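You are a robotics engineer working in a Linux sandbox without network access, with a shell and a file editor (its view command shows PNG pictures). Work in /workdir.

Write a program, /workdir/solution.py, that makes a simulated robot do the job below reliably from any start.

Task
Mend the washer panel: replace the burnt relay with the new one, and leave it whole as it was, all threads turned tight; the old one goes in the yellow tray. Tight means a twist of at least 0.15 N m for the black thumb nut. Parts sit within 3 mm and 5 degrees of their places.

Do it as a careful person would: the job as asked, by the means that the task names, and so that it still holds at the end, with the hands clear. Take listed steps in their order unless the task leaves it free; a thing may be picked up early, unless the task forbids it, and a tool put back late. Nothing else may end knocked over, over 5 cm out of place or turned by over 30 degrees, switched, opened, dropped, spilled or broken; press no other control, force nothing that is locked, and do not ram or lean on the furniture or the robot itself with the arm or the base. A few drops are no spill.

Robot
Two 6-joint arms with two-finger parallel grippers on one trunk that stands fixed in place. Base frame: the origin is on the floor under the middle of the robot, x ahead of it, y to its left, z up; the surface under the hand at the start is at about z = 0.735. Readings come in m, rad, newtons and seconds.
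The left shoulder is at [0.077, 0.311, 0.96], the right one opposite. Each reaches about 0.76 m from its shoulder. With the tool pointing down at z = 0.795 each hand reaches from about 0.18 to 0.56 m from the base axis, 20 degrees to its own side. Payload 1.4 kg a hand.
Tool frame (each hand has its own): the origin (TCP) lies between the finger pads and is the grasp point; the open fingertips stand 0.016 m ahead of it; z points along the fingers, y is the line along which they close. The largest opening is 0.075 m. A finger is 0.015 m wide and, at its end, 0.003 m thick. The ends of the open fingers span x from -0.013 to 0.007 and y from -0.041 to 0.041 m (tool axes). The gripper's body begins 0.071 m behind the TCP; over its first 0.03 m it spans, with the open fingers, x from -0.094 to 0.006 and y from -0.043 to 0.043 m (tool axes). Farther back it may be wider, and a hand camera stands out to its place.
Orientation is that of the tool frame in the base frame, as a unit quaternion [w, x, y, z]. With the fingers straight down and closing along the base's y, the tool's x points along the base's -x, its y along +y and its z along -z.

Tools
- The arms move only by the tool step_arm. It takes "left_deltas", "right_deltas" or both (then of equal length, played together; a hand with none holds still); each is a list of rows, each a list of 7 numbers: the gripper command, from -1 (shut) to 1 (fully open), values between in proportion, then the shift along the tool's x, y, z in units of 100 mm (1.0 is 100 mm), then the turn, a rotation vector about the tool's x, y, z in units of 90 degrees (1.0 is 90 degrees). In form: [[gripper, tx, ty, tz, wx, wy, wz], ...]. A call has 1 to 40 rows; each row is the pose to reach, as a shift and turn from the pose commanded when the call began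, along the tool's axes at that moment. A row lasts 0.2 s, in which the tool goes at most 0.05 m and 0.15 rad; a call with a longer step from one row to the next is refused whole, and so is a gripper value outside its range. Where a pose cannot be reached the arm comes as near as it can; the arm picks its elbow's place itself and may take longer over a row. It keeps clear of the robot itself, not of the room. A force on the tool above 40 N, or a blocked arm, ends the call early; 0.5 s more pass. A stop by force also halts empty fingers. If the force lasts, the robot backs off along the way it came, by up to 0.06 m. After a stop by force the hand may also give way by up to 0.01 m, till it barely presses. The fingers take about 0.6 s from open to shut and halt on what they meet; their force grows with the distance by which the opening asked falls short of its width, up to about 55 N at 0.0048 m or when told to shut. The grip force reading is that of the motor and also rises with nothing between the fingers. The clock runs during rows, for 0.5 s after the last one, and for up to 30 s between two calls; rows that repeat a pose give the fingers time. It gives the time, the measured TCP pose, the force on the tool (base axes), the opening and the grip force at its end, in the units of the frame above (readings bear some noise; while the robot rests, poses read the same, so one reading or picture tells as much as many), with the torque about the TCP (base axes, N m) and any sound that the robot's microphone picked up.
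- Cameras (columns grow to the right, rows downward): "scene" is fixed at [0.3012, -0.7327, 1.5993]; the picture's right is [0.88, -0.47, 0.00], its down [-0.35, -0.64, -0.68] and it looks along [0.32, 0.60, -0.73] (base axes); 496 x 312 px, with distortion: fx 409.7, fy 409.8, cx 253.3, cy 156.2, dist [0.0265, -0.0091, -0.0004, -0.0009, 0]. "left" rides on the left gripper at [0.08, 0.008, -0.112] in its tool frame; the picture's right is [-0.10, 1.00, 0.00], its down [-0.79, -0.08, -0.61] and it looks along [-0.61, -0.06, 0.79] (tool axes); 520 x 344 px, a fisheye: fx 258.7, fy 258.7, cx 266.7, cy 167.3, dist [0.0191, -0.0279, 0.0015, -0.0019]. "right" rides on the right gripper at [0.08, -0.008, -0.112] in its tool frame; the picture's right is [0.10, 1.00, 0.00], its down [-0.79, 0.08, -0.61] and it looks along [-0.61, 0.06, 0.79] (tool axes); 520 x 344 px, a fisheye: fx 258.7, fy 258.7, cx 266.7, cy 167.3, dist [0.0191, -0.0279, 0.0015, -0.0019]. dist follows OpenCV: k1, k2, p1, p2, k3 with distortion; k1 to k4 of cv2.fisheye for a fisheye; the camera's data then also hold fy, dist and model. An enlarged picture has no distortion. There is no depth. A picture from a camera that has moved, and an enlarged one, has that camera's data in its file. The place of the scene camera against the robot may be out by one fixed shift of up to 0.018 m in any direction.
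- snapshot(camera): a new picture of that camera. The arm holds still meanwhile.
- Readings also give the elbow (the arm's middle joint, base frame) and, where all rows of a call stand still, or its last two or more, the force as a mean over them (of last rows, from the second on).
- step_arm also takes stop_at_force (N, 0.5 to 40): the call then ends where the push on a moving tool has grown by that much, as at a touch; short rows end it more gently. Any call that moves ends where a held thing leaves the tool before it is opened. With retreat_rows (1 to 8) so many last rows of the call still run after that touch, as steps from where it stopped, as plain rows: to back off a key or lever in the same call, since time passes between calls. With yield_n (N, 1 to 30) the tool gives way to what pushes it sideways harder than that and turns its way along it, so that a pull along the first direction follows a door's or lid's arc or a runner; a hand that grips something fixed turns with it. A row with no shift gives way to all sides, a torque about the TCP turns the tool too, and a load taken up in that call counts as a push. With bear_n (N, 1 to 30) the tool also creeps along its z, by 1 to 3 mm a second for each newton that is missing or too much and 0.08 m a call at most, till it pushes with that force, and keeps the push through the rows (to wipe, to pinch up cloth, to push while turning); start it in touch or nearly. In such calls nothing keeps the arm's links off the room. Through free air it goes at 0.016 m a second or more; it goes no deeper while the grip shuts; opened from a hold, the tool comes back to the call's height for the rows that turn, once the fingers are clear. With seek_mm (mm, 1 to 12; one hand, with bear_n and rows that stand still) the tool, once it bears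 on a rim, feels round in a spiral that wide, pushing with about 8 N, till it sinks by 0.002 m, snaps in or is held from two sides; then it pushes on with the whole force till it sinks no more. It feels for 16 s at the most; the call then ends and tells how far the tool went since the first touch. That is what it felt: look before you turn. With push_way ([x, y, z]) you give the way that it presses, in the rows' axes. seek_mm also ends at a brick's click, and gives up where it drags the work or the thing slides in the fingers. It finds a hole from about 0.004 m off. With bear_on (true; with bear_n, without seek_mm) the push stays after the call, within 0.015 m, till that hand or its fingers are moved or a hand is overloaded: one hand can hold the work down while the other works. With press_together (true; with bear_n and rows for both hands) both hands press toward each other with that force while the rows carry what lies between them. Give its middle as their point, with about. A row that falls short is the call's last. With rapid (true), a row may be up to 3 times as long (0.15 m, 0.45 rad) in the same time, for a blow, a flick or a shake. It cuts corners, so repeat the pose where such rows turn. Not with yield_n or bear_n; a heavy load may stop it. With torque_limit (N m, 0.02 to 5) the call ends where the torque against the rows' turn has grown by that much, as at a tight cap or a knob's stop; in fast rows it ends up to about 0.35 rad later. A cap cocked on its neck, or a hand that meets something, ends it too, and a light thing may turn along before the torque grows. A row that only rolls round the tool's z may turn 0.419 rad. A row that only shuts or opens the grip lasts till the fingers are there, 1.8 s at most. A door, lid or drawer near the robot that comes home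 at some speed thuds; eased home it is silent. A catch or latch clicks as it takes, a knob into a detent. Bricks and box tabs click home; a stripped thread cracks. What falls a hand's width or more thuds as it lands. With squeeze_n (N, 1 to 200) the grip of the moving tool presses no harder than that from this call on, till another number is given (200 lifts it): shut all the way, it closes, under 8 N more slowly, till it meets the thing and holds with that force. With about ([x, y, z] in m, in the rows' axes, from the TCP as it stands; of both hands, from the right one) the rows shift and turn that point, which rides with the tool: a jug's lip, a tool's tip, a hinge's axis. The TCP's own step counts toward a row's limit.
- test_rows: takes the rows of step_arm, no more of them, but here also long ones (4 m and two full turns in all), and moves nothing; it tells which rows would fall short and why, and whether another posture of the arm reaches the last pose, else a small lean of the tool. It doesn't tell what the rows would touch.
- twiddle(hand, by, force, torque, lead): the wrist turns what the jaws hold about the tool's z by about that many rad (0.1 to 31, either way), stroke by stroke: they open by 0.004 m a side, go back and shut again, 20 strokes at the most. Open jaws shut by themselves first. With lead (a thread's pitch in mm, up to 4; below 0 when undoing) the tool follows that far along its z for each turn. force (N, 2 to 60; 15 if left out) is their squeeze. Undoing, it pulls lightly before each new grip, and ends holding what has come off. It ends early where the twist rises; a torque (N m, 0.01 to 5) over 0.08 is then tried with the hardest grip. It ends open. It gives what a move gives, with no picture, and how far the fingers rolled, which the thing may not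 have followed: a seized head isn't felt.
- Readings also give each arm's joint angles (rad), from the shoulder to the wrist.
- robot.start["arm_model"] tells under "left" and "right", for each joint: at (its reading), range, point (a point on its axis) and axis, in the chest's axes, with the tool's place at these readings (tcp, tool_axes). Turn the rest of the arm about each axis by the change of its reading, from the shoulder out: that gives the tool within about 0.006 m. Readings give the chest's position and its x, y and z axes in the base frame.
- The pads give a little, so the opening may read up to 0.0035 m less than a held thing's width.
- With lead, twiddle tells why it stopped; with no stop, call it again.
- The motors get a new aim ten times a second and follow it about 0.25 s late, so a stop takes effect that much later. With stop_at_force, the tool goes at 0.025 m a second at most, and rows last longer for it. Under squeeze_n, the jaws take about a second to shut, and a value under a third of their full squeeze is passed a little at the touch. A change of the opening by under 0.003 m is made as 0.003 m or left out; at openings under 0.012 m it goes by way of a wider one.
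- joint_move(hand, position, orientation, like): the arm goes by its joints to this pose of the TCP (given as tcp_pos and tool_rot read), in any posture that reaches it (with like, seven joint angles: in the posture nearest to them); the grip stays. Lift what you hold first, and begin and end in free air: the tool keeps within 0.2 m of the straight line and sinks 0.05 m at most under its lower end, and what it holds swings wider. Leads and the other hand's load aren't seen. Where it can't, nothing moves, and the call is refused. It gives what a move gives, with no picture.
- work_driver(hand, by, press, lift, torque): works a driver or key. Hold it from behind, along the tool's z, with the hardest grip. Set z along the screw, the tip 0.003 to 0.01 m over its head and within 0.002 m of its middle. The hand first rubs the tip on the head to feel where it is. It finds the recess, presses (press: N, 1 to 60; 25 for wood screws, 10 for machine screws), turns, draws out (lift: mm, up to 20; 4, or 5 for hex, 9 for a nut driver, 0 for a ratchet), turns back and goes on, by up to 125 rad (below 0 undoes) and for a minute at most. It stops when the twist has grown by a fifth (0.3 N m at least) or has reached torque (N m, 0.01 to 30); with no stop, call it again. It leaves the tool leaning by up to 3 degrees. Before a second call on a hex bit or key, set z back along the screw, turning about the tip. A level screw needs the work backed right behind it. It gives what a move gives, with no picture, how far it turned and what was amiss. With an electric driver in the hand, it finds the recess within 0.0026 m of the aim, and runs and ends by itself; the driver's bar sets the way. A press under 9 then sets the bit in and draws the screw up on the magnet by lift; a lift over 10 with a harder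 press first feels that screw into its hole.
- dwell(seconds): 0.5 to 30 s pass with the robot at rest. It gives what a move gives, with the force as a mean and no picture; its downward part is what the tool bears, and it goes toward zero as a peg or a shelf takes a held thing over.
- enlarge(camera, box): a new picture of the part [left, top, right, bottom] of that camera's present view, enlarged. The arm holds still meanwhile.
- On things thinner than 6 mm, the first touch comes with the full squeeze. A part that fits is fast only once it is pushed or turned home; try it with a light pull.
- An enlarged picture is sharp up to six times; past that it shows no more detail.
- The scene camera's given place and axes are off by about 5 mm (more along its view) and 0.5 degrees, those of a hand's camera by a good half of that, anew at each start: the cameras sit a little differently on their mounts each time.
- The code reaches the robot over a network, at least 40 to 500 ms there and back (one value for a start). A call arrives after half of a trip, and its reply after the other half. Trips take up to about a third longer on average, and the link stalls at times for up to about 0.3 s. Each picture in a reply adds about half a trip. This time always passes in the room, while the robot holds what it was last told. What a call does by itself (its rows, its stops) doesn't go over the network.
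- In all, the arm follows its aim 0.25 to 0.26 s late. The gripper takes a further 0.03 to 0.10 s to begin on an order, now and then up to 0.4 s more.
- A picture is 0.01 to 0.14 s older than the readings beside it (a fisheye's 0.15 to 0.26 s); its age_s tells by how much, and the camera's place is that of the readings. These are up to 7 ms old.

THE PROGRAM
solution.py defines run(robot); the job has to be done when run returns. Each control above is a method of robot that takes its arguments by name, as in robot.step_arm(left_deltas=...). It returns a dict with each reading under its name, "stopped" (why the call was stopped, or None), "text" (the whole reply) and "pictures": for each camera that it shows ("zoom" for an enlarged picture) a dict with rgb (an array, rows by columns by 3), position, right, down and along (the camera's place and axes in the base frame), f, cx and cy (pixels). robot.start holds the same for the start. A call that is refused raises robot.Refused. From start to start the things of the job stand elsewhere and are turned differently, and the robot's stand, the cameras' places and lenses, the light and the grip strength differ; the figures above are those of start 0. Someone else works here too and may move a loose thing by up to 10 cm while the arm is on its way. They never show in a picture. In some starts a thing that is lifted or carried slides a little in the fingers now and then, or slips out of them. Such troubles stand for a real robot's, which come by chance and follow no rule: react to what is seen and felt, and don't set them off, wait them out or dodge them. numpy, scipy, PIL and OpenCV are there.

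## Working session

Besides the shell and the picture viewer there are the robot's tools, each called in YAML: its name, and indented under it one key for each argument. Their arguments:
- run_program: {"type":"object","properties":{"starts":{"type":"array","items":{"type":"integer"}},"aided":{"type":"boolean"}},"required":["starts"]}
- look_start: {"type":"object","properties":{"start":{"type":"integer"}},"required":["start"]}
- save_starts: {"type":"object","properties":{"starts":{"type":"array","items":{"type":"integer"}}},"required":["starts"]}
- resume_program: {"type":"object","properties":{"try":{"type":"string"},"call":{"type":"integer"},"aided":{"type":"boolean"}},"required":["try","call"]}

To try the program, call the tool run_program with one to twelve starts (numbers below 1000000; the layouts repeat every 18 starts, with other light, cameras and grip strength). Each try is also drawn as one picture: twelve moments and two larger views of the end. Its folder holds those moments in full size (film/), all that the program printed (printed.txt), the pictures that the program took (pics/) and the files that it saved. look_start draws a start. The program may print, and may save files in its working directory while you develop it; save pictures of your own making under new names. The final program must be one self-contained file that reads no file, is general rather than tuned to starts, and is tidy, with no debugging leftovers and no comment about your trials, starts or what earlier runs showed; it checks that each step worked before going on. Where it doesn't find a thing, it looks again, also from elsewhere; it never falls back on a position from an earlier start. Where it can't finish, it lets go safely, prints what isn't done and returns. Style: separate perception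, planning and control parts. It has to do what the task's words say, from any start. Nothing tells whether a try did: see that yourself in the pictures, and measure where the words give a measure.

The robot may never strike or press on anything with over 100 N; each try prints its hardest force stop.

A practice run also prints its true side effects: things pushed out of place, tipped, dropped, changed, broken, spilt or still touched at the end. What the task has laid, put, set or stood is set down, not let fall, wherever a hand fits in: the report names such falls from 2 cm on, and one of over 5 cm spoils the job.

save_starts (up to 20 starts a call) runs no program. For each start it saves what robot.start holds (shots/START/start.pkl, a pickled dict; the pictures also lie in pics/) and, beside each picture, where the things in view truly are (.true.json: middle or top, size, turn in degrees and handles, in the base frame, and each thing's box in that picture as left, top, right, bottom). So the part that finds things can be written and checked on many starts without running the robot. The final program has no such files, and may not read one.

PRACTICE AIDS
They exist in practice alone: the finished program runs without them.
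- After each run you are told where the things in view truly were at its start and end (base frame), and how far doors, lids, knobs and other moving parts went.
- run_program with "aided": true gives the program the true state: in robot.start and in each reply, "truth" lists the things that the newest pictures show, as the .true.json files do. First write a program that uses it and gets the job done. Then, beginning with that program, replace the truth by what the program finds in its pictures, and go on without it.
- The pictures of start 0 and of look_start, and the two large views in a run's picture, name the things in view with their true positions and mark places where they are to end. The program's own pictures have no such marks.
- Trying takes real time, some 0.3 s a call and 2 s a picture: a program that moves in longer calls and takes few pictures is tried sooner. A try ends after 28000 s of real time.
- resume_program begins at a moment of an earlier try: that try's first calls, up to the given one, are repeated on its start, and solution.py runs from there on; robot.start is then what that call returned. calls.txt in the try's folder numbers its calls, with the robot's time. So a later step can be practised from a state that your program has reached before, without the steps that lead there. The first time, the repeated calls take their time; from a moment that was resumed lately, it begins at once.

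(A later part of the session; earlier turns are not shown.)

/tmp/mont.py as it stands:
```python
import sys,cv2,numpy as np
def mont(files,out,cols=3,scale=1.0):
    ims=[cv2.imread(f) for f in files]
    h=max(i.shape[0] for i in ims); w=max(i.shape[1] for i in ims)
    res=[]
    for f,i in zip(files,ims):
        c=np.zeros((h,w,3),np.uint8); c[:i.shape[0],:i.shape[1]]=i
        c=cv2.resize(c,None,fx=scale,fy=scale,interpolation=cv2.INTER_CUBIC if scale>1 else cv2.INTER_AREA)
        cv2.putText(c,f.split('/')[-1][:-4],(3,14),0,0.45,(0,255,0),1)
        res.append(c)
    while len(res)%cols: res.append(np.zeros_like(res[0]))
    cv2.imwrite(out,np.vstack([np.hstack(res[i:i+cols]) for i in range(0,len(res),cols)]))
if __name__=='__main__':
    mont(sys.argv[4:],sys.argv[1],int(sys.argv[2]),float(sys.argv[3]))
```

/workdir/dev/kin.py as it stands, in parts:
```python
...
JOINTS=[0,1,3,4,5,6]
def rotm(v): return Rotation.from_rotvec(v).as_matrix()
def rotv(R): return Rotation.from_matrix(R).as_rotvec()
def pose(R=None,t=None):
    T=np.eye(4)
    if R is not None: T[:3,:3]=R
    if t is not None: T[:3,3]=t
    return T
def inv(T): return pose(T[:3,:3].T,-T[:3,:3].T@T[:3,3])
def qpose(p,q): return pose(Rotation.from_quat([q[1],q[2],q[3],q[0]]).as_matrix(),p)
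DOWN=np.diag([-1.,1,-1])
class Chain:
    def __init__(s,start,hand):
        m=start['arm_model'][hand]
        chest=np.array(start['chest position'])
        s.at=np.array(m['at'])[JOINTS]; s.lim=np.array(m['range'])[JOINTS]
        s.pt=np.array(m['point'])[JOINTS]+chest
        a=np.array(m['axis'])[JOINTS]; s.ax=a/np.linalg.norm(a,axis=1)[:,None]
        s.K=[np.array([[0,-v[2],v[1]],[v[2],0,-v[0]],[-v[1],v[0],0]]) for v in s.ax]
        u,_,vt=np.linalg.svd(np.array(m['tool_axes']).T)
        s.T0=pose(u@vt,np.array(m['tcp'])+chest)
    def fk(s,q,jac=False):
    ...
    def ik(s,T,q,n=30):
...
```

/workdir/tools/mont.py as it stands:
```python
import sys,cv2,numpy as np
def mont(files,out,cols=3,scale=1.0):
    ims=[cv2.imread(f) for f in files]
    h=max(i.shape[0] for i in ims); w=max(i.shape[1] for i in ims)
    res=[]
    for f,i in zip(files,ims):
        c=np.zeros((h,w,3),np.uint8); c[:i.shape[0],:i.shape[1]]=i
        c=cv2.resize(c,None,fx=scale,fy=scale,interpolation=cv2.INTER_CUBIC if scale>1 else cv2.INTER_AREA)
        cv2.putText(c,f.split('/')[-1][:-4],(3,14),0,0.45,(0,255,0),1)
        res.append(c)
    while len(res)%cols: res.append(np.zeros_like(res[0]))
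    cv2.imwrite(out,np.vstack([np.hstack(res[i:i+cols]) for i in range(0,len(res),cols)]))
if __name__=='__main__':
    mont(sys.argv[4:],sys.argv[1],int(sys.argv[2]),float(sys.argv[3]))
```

```bash
cd /workdir; cat > dev/ctl.py <<'E'
import pickle,time
from kin import *
np.set_printoptions(precision=4,suppress=True,linewidth=170)
LOG=[]
def tool_rot(yaw,lean=0.0,lean_dir=0.0):
    """yaw: turn about vertical from the standard; lean: fingers point outward along lean_dir"""
    return rotm(lean*np.array([np.sin(lean_dir),-np.cos(lean_dir),0]))@rotm([0,0,yaw])@DOWN
class Arm:
    def __init__(s,robot,h,model=None):
        s.robot=robot;s.h=h;s.ch=Chain(model or robot.start,h);s.grip=1.0
        s.take(robot.start);s.qc=s.q.copy();s.cmd=s.T.copy();s.qc,_=s.ch.ik(s.cmd,s.q)
    def take(s,r):
        h=s.h
        if h+'_tcp_pos' not in r: return
        s.r=r
        s.T=qpose(r[h+'_tcp_pos'],r[h+'_tool_rot']);s.q=np.array(r[h+'_joint angles'])[JOINTS]
        s.F=np.array(r[h+'_ft_force']);s.M=np.array(r[h+'_torque']);s.open=r[h+'_opening'];s.gf=r[h+'_finger_force']
    def rows(s,qs,grips=None):
        rows=[]
        for k,q in enumerate(qs):
            D=inv(s.cmd)@s.ch.fk(q)
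            rows.append([float(x) for x in [s.grip if grips is None else grips[k]]+list(D[:3,3]*10)+list(rotv(D[:3,:3])/(np.pi/2))])
        return rows
    def play(s,qs,grips=None,tag='',**kw):
        for i in range(0,len(qs),40):
            part=qs[i:i+40];g=None if grips is None else grips[i:i+40]
            r=s.robot.step_arm(**{s.h+'_deltas':s.rows(part,g)},**kw)
            s.qc=np.array(part[-1]);s.cmd=s.ch.fk(s.qc);s.take(r)
            if g is not None: s.grip=g[-1]
            LOG.append(dict(kind='move',h=s.h,tag=tag,qc=s.qc,qs=np.array(part),r={k:v for k,v in r.items() if k not in('pictures','text')}))
            ex={k:v for k,v in r.items() if not (k.startswith('left_') or k.startswith('right_') or k.startswith('chest') or k in('text','pictures','time_s','stopped','truth') or 'joints allow' in k)}
            if r['stopped'] or ex: print('   !!',tag,r['stopped'],ex)
        return r
    def interp(s,q0,q1,v=0.04,w=0.12):
        n=1
        while True:
            qs=[q0+(q1-q0)*k/n for k in range(n+1)];Ts=[s.ch.fk(q) for q in qs]
            ds=[inv(a)@b for a,b in zip(Ts,Ts[1:])]
            m=max(max(np.linalg.norm(d[:3,3])/v,np.linalg.norm(rotv(d[:3,:3]))/w) for d in ds)
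            if m<=1: return qs[1:]
            n=max(n+1,int(n*m))
    def goq(s,q,v=0.04,w=0.12,hold=1,tag='',**kw):
        return s.play(s.interp(s.qc,q,v,w)+[q]*hold,tag=tag,**kw)
    def solve(s,T):
        q,e=s.ch.ik(T,s.qc)
        ok=e<1e-4 and (q>s.ch.lim[:,0]+0.02).all() and (q<s.ch.lim[:,1]-0.02).all() and q[2]>0.35
        return q if ok else None
    def go(s,T,**kw):
        q=s.solve(T)
        if q is None: print('unreachable',T[:3,3]);return None
        return s.goq(q,**kw)
    def setgrip(s,width,n=3,**kw):
        g=float(np.clip(width/0.075*2-1,-1,1))
        return s.play([s.qc]*n,[g]*n,tag='grip',**kw)
    def dwell(s,t):
        r=s.robot.dwell(seconds=t);s.take(r)
        LOG.append(dict(kind='dwell',h=s.h,tag='',qc=s.qc,r={k:v for k,v in r.items() if k not in('pictures','text')}))
    def zoom(s,box,tag=''):
        r=s.robot.enlarge(camera=s.h,box=[int(b) for b in box]);p=r['pictures']['zoom']
        LOG.append(dict(kind='pic',h=s.h,tag=tag,pic=p,T=s.T,q=s.q,qc=s.qc,open=s.open,truth=r.get('truth')))
        return p
def save(robot):
    pickle.dump((LOG,robot.start),open('log.pkl','wb'))
E
cat > solution.py <<'E'
import sys
sys.path.insert(0,'/workdir/dev')
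from ctl import *
def run(robot):
  try:
    c=[t for t in robot.start['truth'] if t['name']=='white fascia'][0]['centre']
    A={h:Arm(robot,h) for h in('left','right')}
    rng=np.random.default_rng(1)
    for h,sg in(('left',1),('right',-1)):
        o=A['left' if h=='right' else 'right'];a=A[h]
        o.go(pose(tool_rot(0),[0.27,-sg*0.42,0.97]))
        n=0
        while n<22:
            p=np.array([c[0]+rng.uniform(-0.06,0.01),c[1]+rng.uniform(-0.13,0.13),rng.uniform(0.835,0.9)])
            d=p[:2]-np.array([0.06,sg*0.3]);az=np.arctan2(d[1],d[0])
            T=pose(tool_rot(az+rng.uniform(-1.7,1.7),rng.uniform(0,0.3),az+rng.uniform(-.5,.5)),p)
            if a.solve(T) is None: continue
            a.go(T,hold=3);a.dwell(1);n+=1
            a.zoom([116,20,416,320],'wide');a.zoom([186,70,346,230],'mid')
  finally: save(robot)
E
```

```text
(no output)
```

run_program:
  starts: [9]
  aided: true

```text
start 9: the program ran to its end; ended at 272 s after 178 calls; force stops 0; side effects: none; picture: runs/006_start9/film.png
truly, at the start (base frame, m): white fascia middle [0.48, -0.015, 0.768], turned -90.0 degrees; new relay middle [0.43, 0.197, 0.752], turned -21.0 degrees; black thumb nut middle [0.48, 0.107, 0.787], turned -90.0 degrees; black thumb nut middle [0.48, -0.137, 0.787], turned -90.0 degrees; programme knob middle [0.48, -0.081, 0.789], turned -90.0 degrees; scrap top [0.48, -0.27, 0.748], turned -90.0 degrees; yellow tray middle [0.48, -0.27, 0.755], turned -90.0 degrees; control panel housing middle [0.48, -0.015, 0.768], turned -90.0 degrees; panel kit board middle [0.48, -0.015, 0.743], turned -90.0 degrees; blue t-shirt middle [0.526, 0.467, 0.781], its own corners (two of the hem, then the upper outer ends) [[0.569,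 0.565, 0.737], [0.55, 0.533, 0.736], [0.486, 0.564, 0.766], [0.5, 0.563, 0.739]], the middle of its top edge [0.505, 0.408, 0.814], 12% lying open; yellow towel middle [0.509, -0.487, 0.759], its own corners [[0.527, -0.403, 0.738], [0.583, -0.493, 0.74], [0.541, -0.637, 0.748], [0.532, -0.422, 0.775]], 24% lying open
truly, at the end (base frame, m): white fascia middle [0.48, -0.015, 0.768], turned -90.0 degrees; new relay middle [0.43, 0.197, 0.752], turned -21.0 degrees; black thumb nut middle [0.48, 0.107, 0.787], turned -90.0 degrees; black thumb nut middle [0.48, -0.137, 0.787], turned -90.0 degrees; programme knob middle [0.48, -0.081, 0.789], turned -90.0 degrees; scrap top [0.48, -0.27, 0.748], turned -90.0 degrees; control panel housing middle [0.48, -0.015, 0.768], turned -90.0 degrees; panel kit board middle [0.48, -0.015, 0.743], turned -90.0 degrees; yellow tray middle [0.48, -0.27, 0.755], turned -90.0 degrees; blue t-shirt middle [0.526, 0.467, 0.781], its own corners (two of the hem, then the upper outer ends) [[0.569, 0.565, 0.737], [0.55, 0.533, 0.736], [0.486, 0.564, 0.766], [0.5, 0.563, 0.739]], the middle of its top edge [0.505, 0.408, 0.814], 12% lying open; control panel leaflet middle [0.764, -0.275, 0.868], turned -87.0 degrees
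```

```bash
cd /workdir; python3 tools/mont.py /tmp/m.png 5 0.7 $(ls runs/006_start9/pics/*zoom.png | awk 'NR%2==1' | head -20)
```

```text
(no output)
```

View /tmp/m.png

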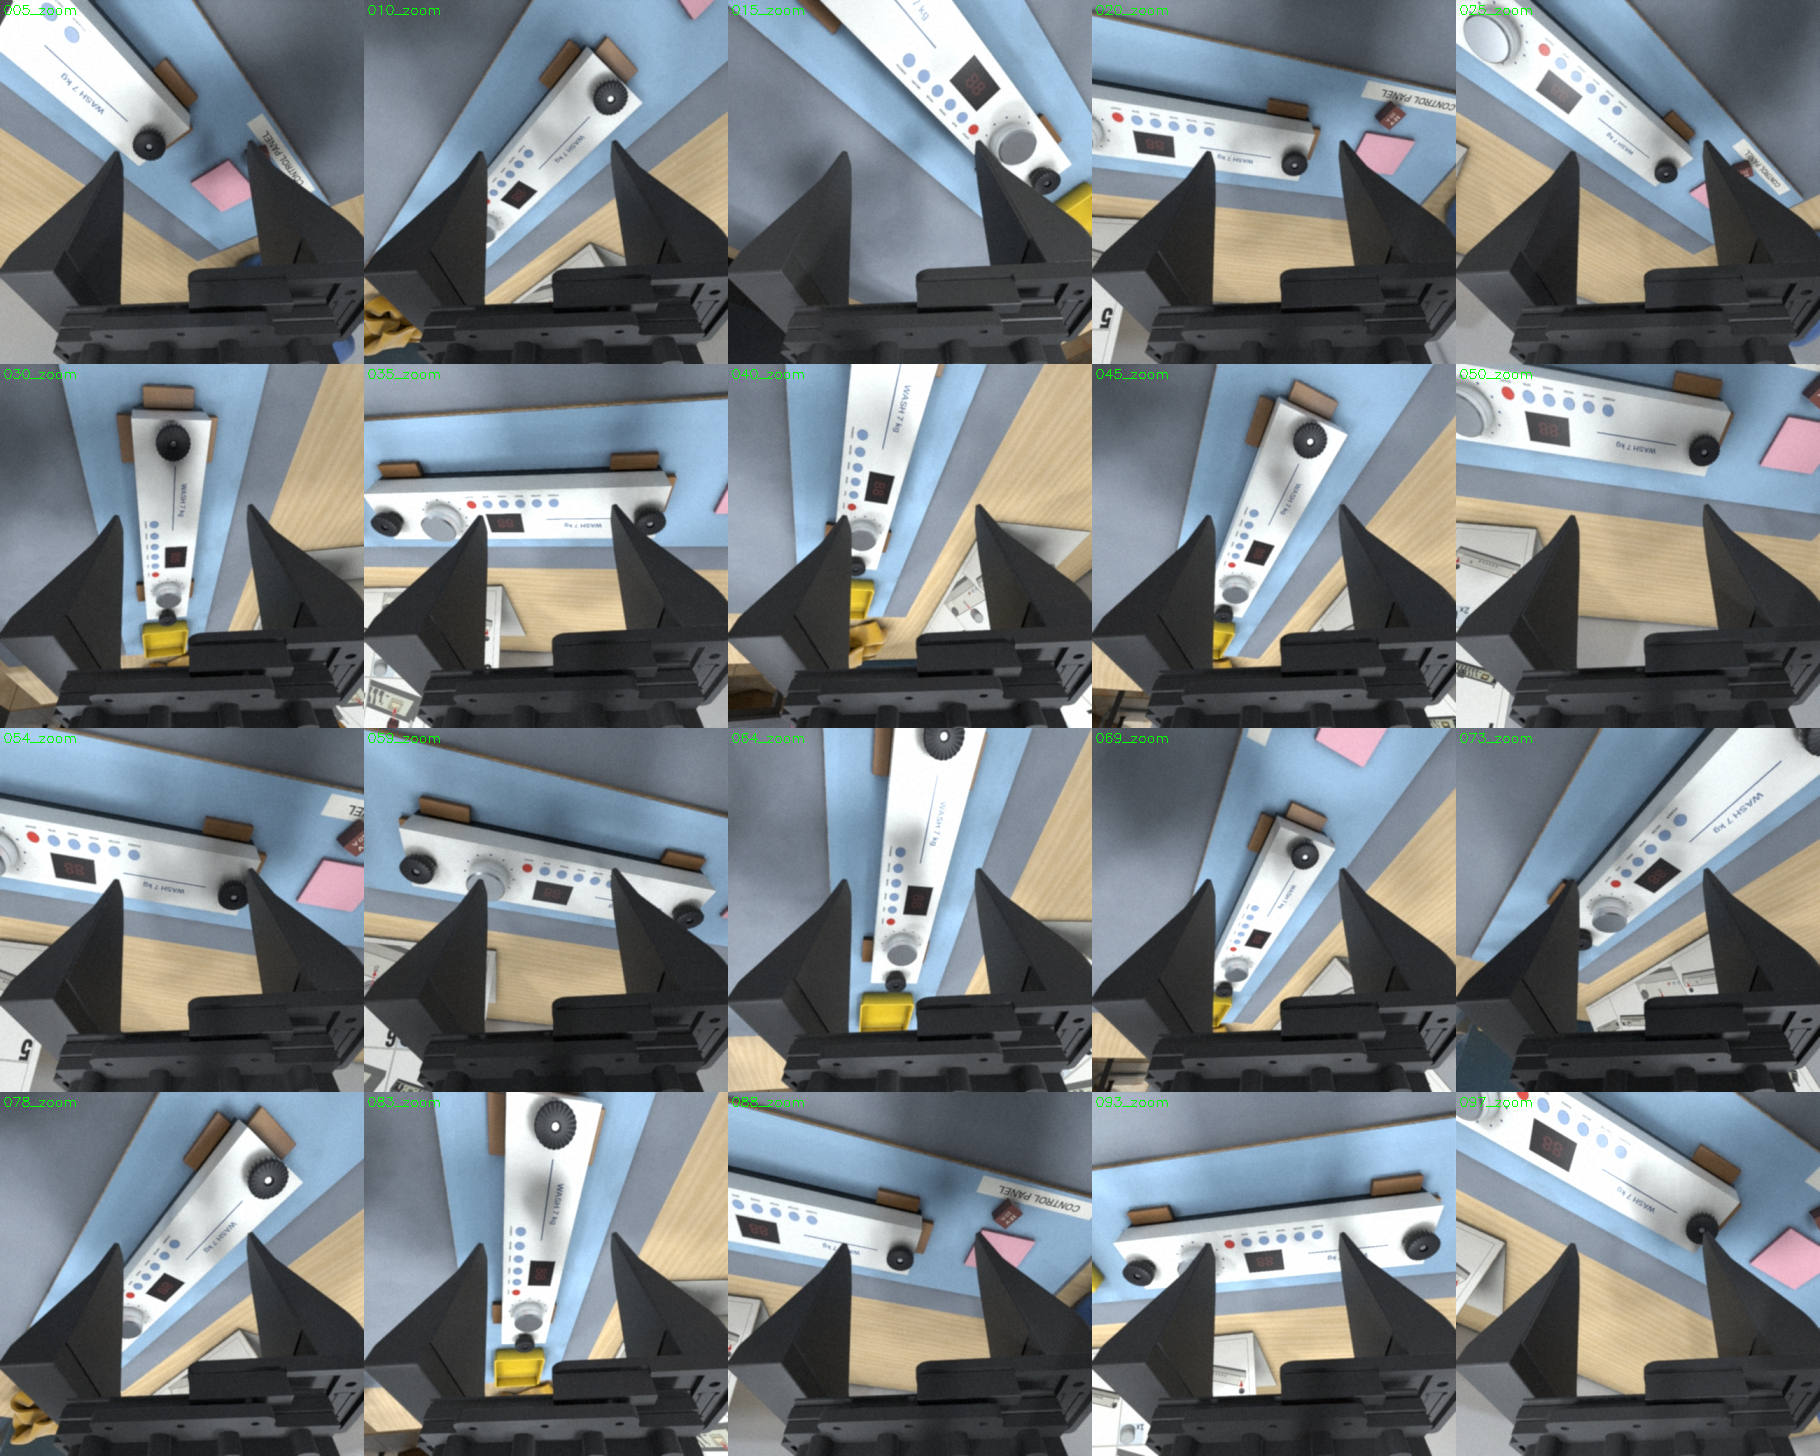

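```bash
cd /workdir; python3 tools/mont.py /tmp/m.png 2 1.7 runs/006_start9/pics/{093,094,030,031}_zoom.png
```

```text
(no output)
```

View /tmp/m.png

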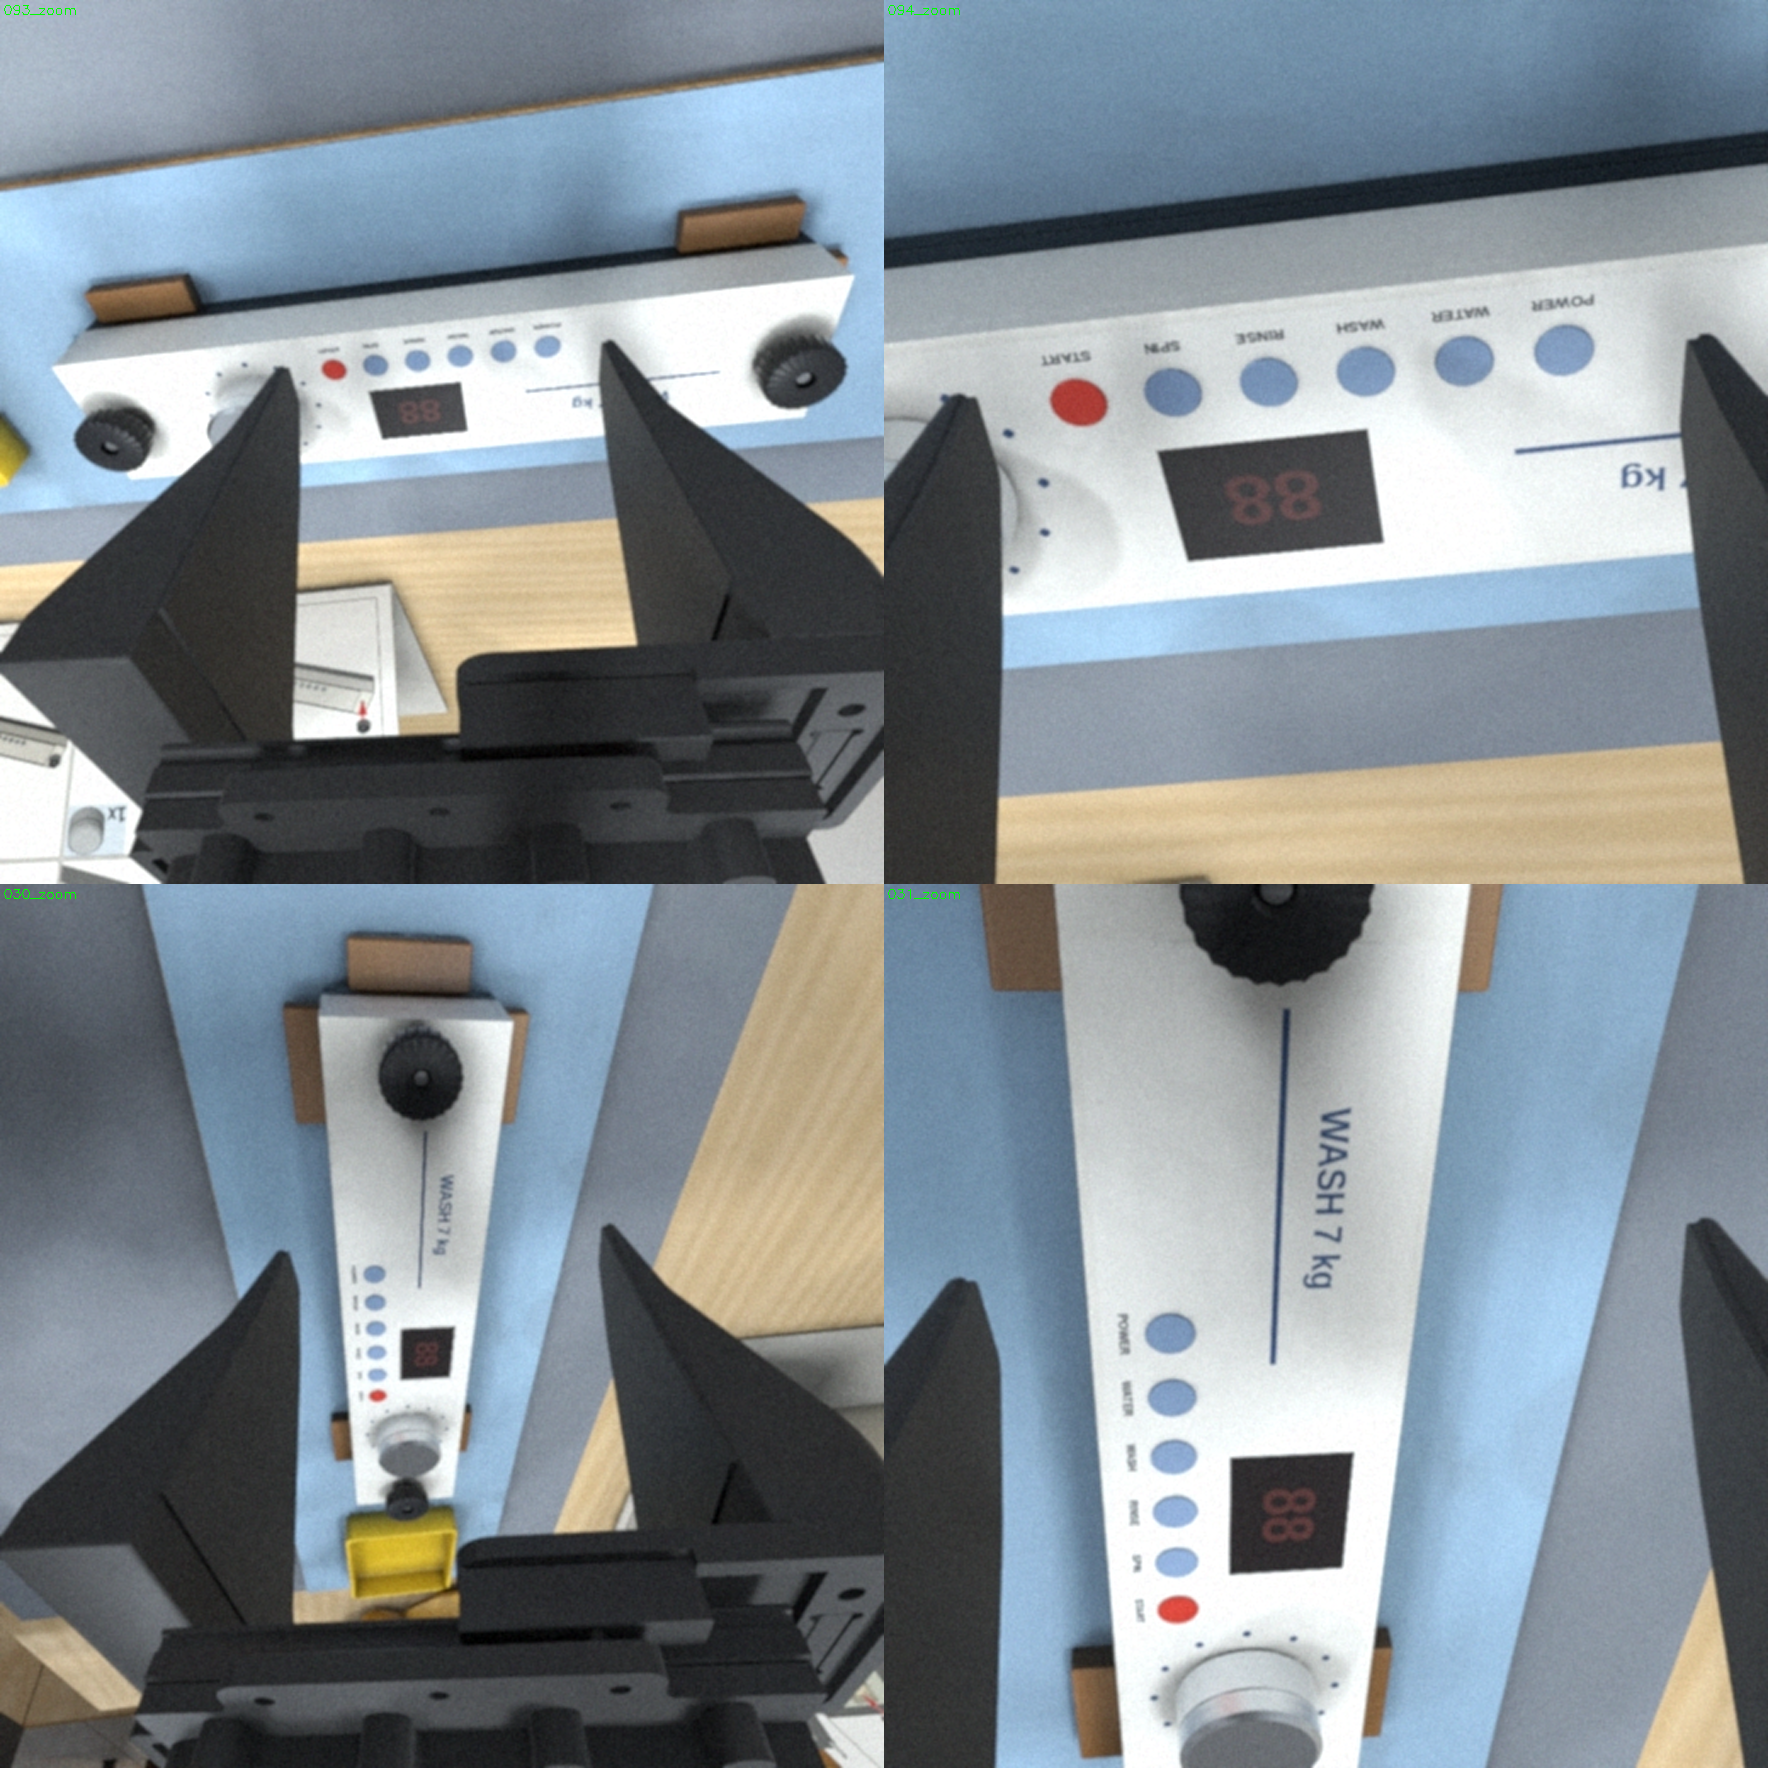

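```bash
cd /workdir; cat > dev/vis.py <<'E'
import cv2,pickle,numpy as np
from kin import *
np.set_printoptions(precision=4,suppress=True,linewidth=170)
def campose(p):
    u,_,vt=np.linalg.svd(np.array([p['right'],p['down'],p['along']]).T)
    return pose(u@vt,p['position'])
def Kmat(p): return np.array([[p['f'],0,p['cx']],[0,p['f'],p['cy']],[0,0,1]])
def project(p,C,X):
    Y=(np.asarray(X,float)-C[:3,3])@C[:3,:3]
    return Y[...,:2]/Y[...,2:]*p['f']+[p['cx'],p['cy']]
def pnp(p,X,uv):
    ok,rv,tv=cv2.solvePnP(np.array(X,float),np.array(uv,float),Kmat(p),None,flags=cv2.SOLVEPNP_SQPNP)
    rv,tv=cv2.solvePnPRefineLM(np.array(X,float),np.array(uv,float),Kmat(p),None,rv,tv)
    return inv(pose(rotm(rv.ravel()),tv.ravel()))
def ortho(p,C,z,xr,yr,ppm=4,grid=10):
    """top view in mm: picture right = -y, up = +x"""
    ys=np.arange(yr[1],yr[0],-1/ppm);xs=np.arange(xr[1],xr[0],-1/ppm)
    Y,X=np.meshgrid(ys,xs)
    uv=project(p,C,np.stack([X,Y,np.full_like(X,z)],-1)/1000).astype(np.float32)
    im=cv2.remap(np.ascontiguousarray(p['rgb'][...,::-1]),uv[...,0],uv[...,1],cv2.INTER_CUBIC)
    if grid:
        ov=im.copy()
        for y in range(int(np.ceil(yr[0]/grid))*grid,int(yr[1])+1,grid):
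            c=int(round((yr[1]-y)*ppm));cv2.line(ov,(c,0),(c,im.shape[0]),(0,255,0),1)
        for x in range(int(np.ceil(xr[0]/grid))*grid,int(xr[1])+1,grid):
            c=int(round((xr[1]-x)*ppm));cv2.line(ov,(0,c),(im.shape[1],c),(0,255,0),1)
        im=cv2.addWeighted(im,0.75,ov,0.25,0)
        for y in range(int(np.ceil(yr[0]/grid))*grid,int(yr[1])+1,grid):
            cv2.putText(im,str(y),(int(round((yr[1]-y)*ppm))+1,10),0,0.35,(0,0,255),1)
        for x in range(int(np.ceil(xr[0]/grid))*grid,int(xr[1])+1,grid):
            cv2.putText(im,str(x),(0,int(round((xr[1]-x)*ppm))-1),0,0.35,(0,0,255),1)
    return im
E
cat > /tmp/a.py <<'E'
import sys;sys.path.insert(0,'/workdir/dev')
from vis import *
log,start=pickle.load(open('runs/006_start9/log.pkl','rb'))
pics=[l for l in log if l['kind']=='pic']
X=np.array([[-29,-135,45],[-29,135,45],[29,-135,45],[29,135,45]])/1000
P=pose(None,[0.48,-0.015,0.735])
out=[]
for i,uv in((36,[(53,368),(855,274),(131,480),(806,417)]),(10,[(358,619),(320,132),(454,616),(514,137)])):
    p=pics[i]['pic'];uv=(np.array(uv)+.5)/1.7-.5
    C=pnp(p,X,uv);print(project(p,C,X)-uv)
    D=inv(campose(p))@P@C;print(D[:3,3],np.degrees(rotv(D[:3,:3])),p['f'],p['cx'],p['cy'])
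    out.append(ortho(pics[i+1]['pic'],C,45,(-35,35),(-160,160),5.5))
    out.append(ortho(p,C,17,(-60,55),(-160,160),5.5))
cv2.imwrite('/tmp/m.png',np.vstack(out))
E
python3 /tmp/a.py
```

```text
[[-0.3021 -0.2564]
 [ 0.022  -0.049 ]
 [ 0.461   0.2506]
 [-0.119   0.1055]]
[0.0079 0.0018 0.0106] [ 0.5554 -0.8964  6.144 ] 341.2 261.5 253.6
[[ 0.2369  0.4222]
 [-0.0679 -0.6737]
 [ 0.0375 -0.4291]
 [-0.068   0.6968]]
[0.0194 0.0101 0.0099] [ 4.3203 -5.315   2.5049] 341.2 261.5 253.6
```

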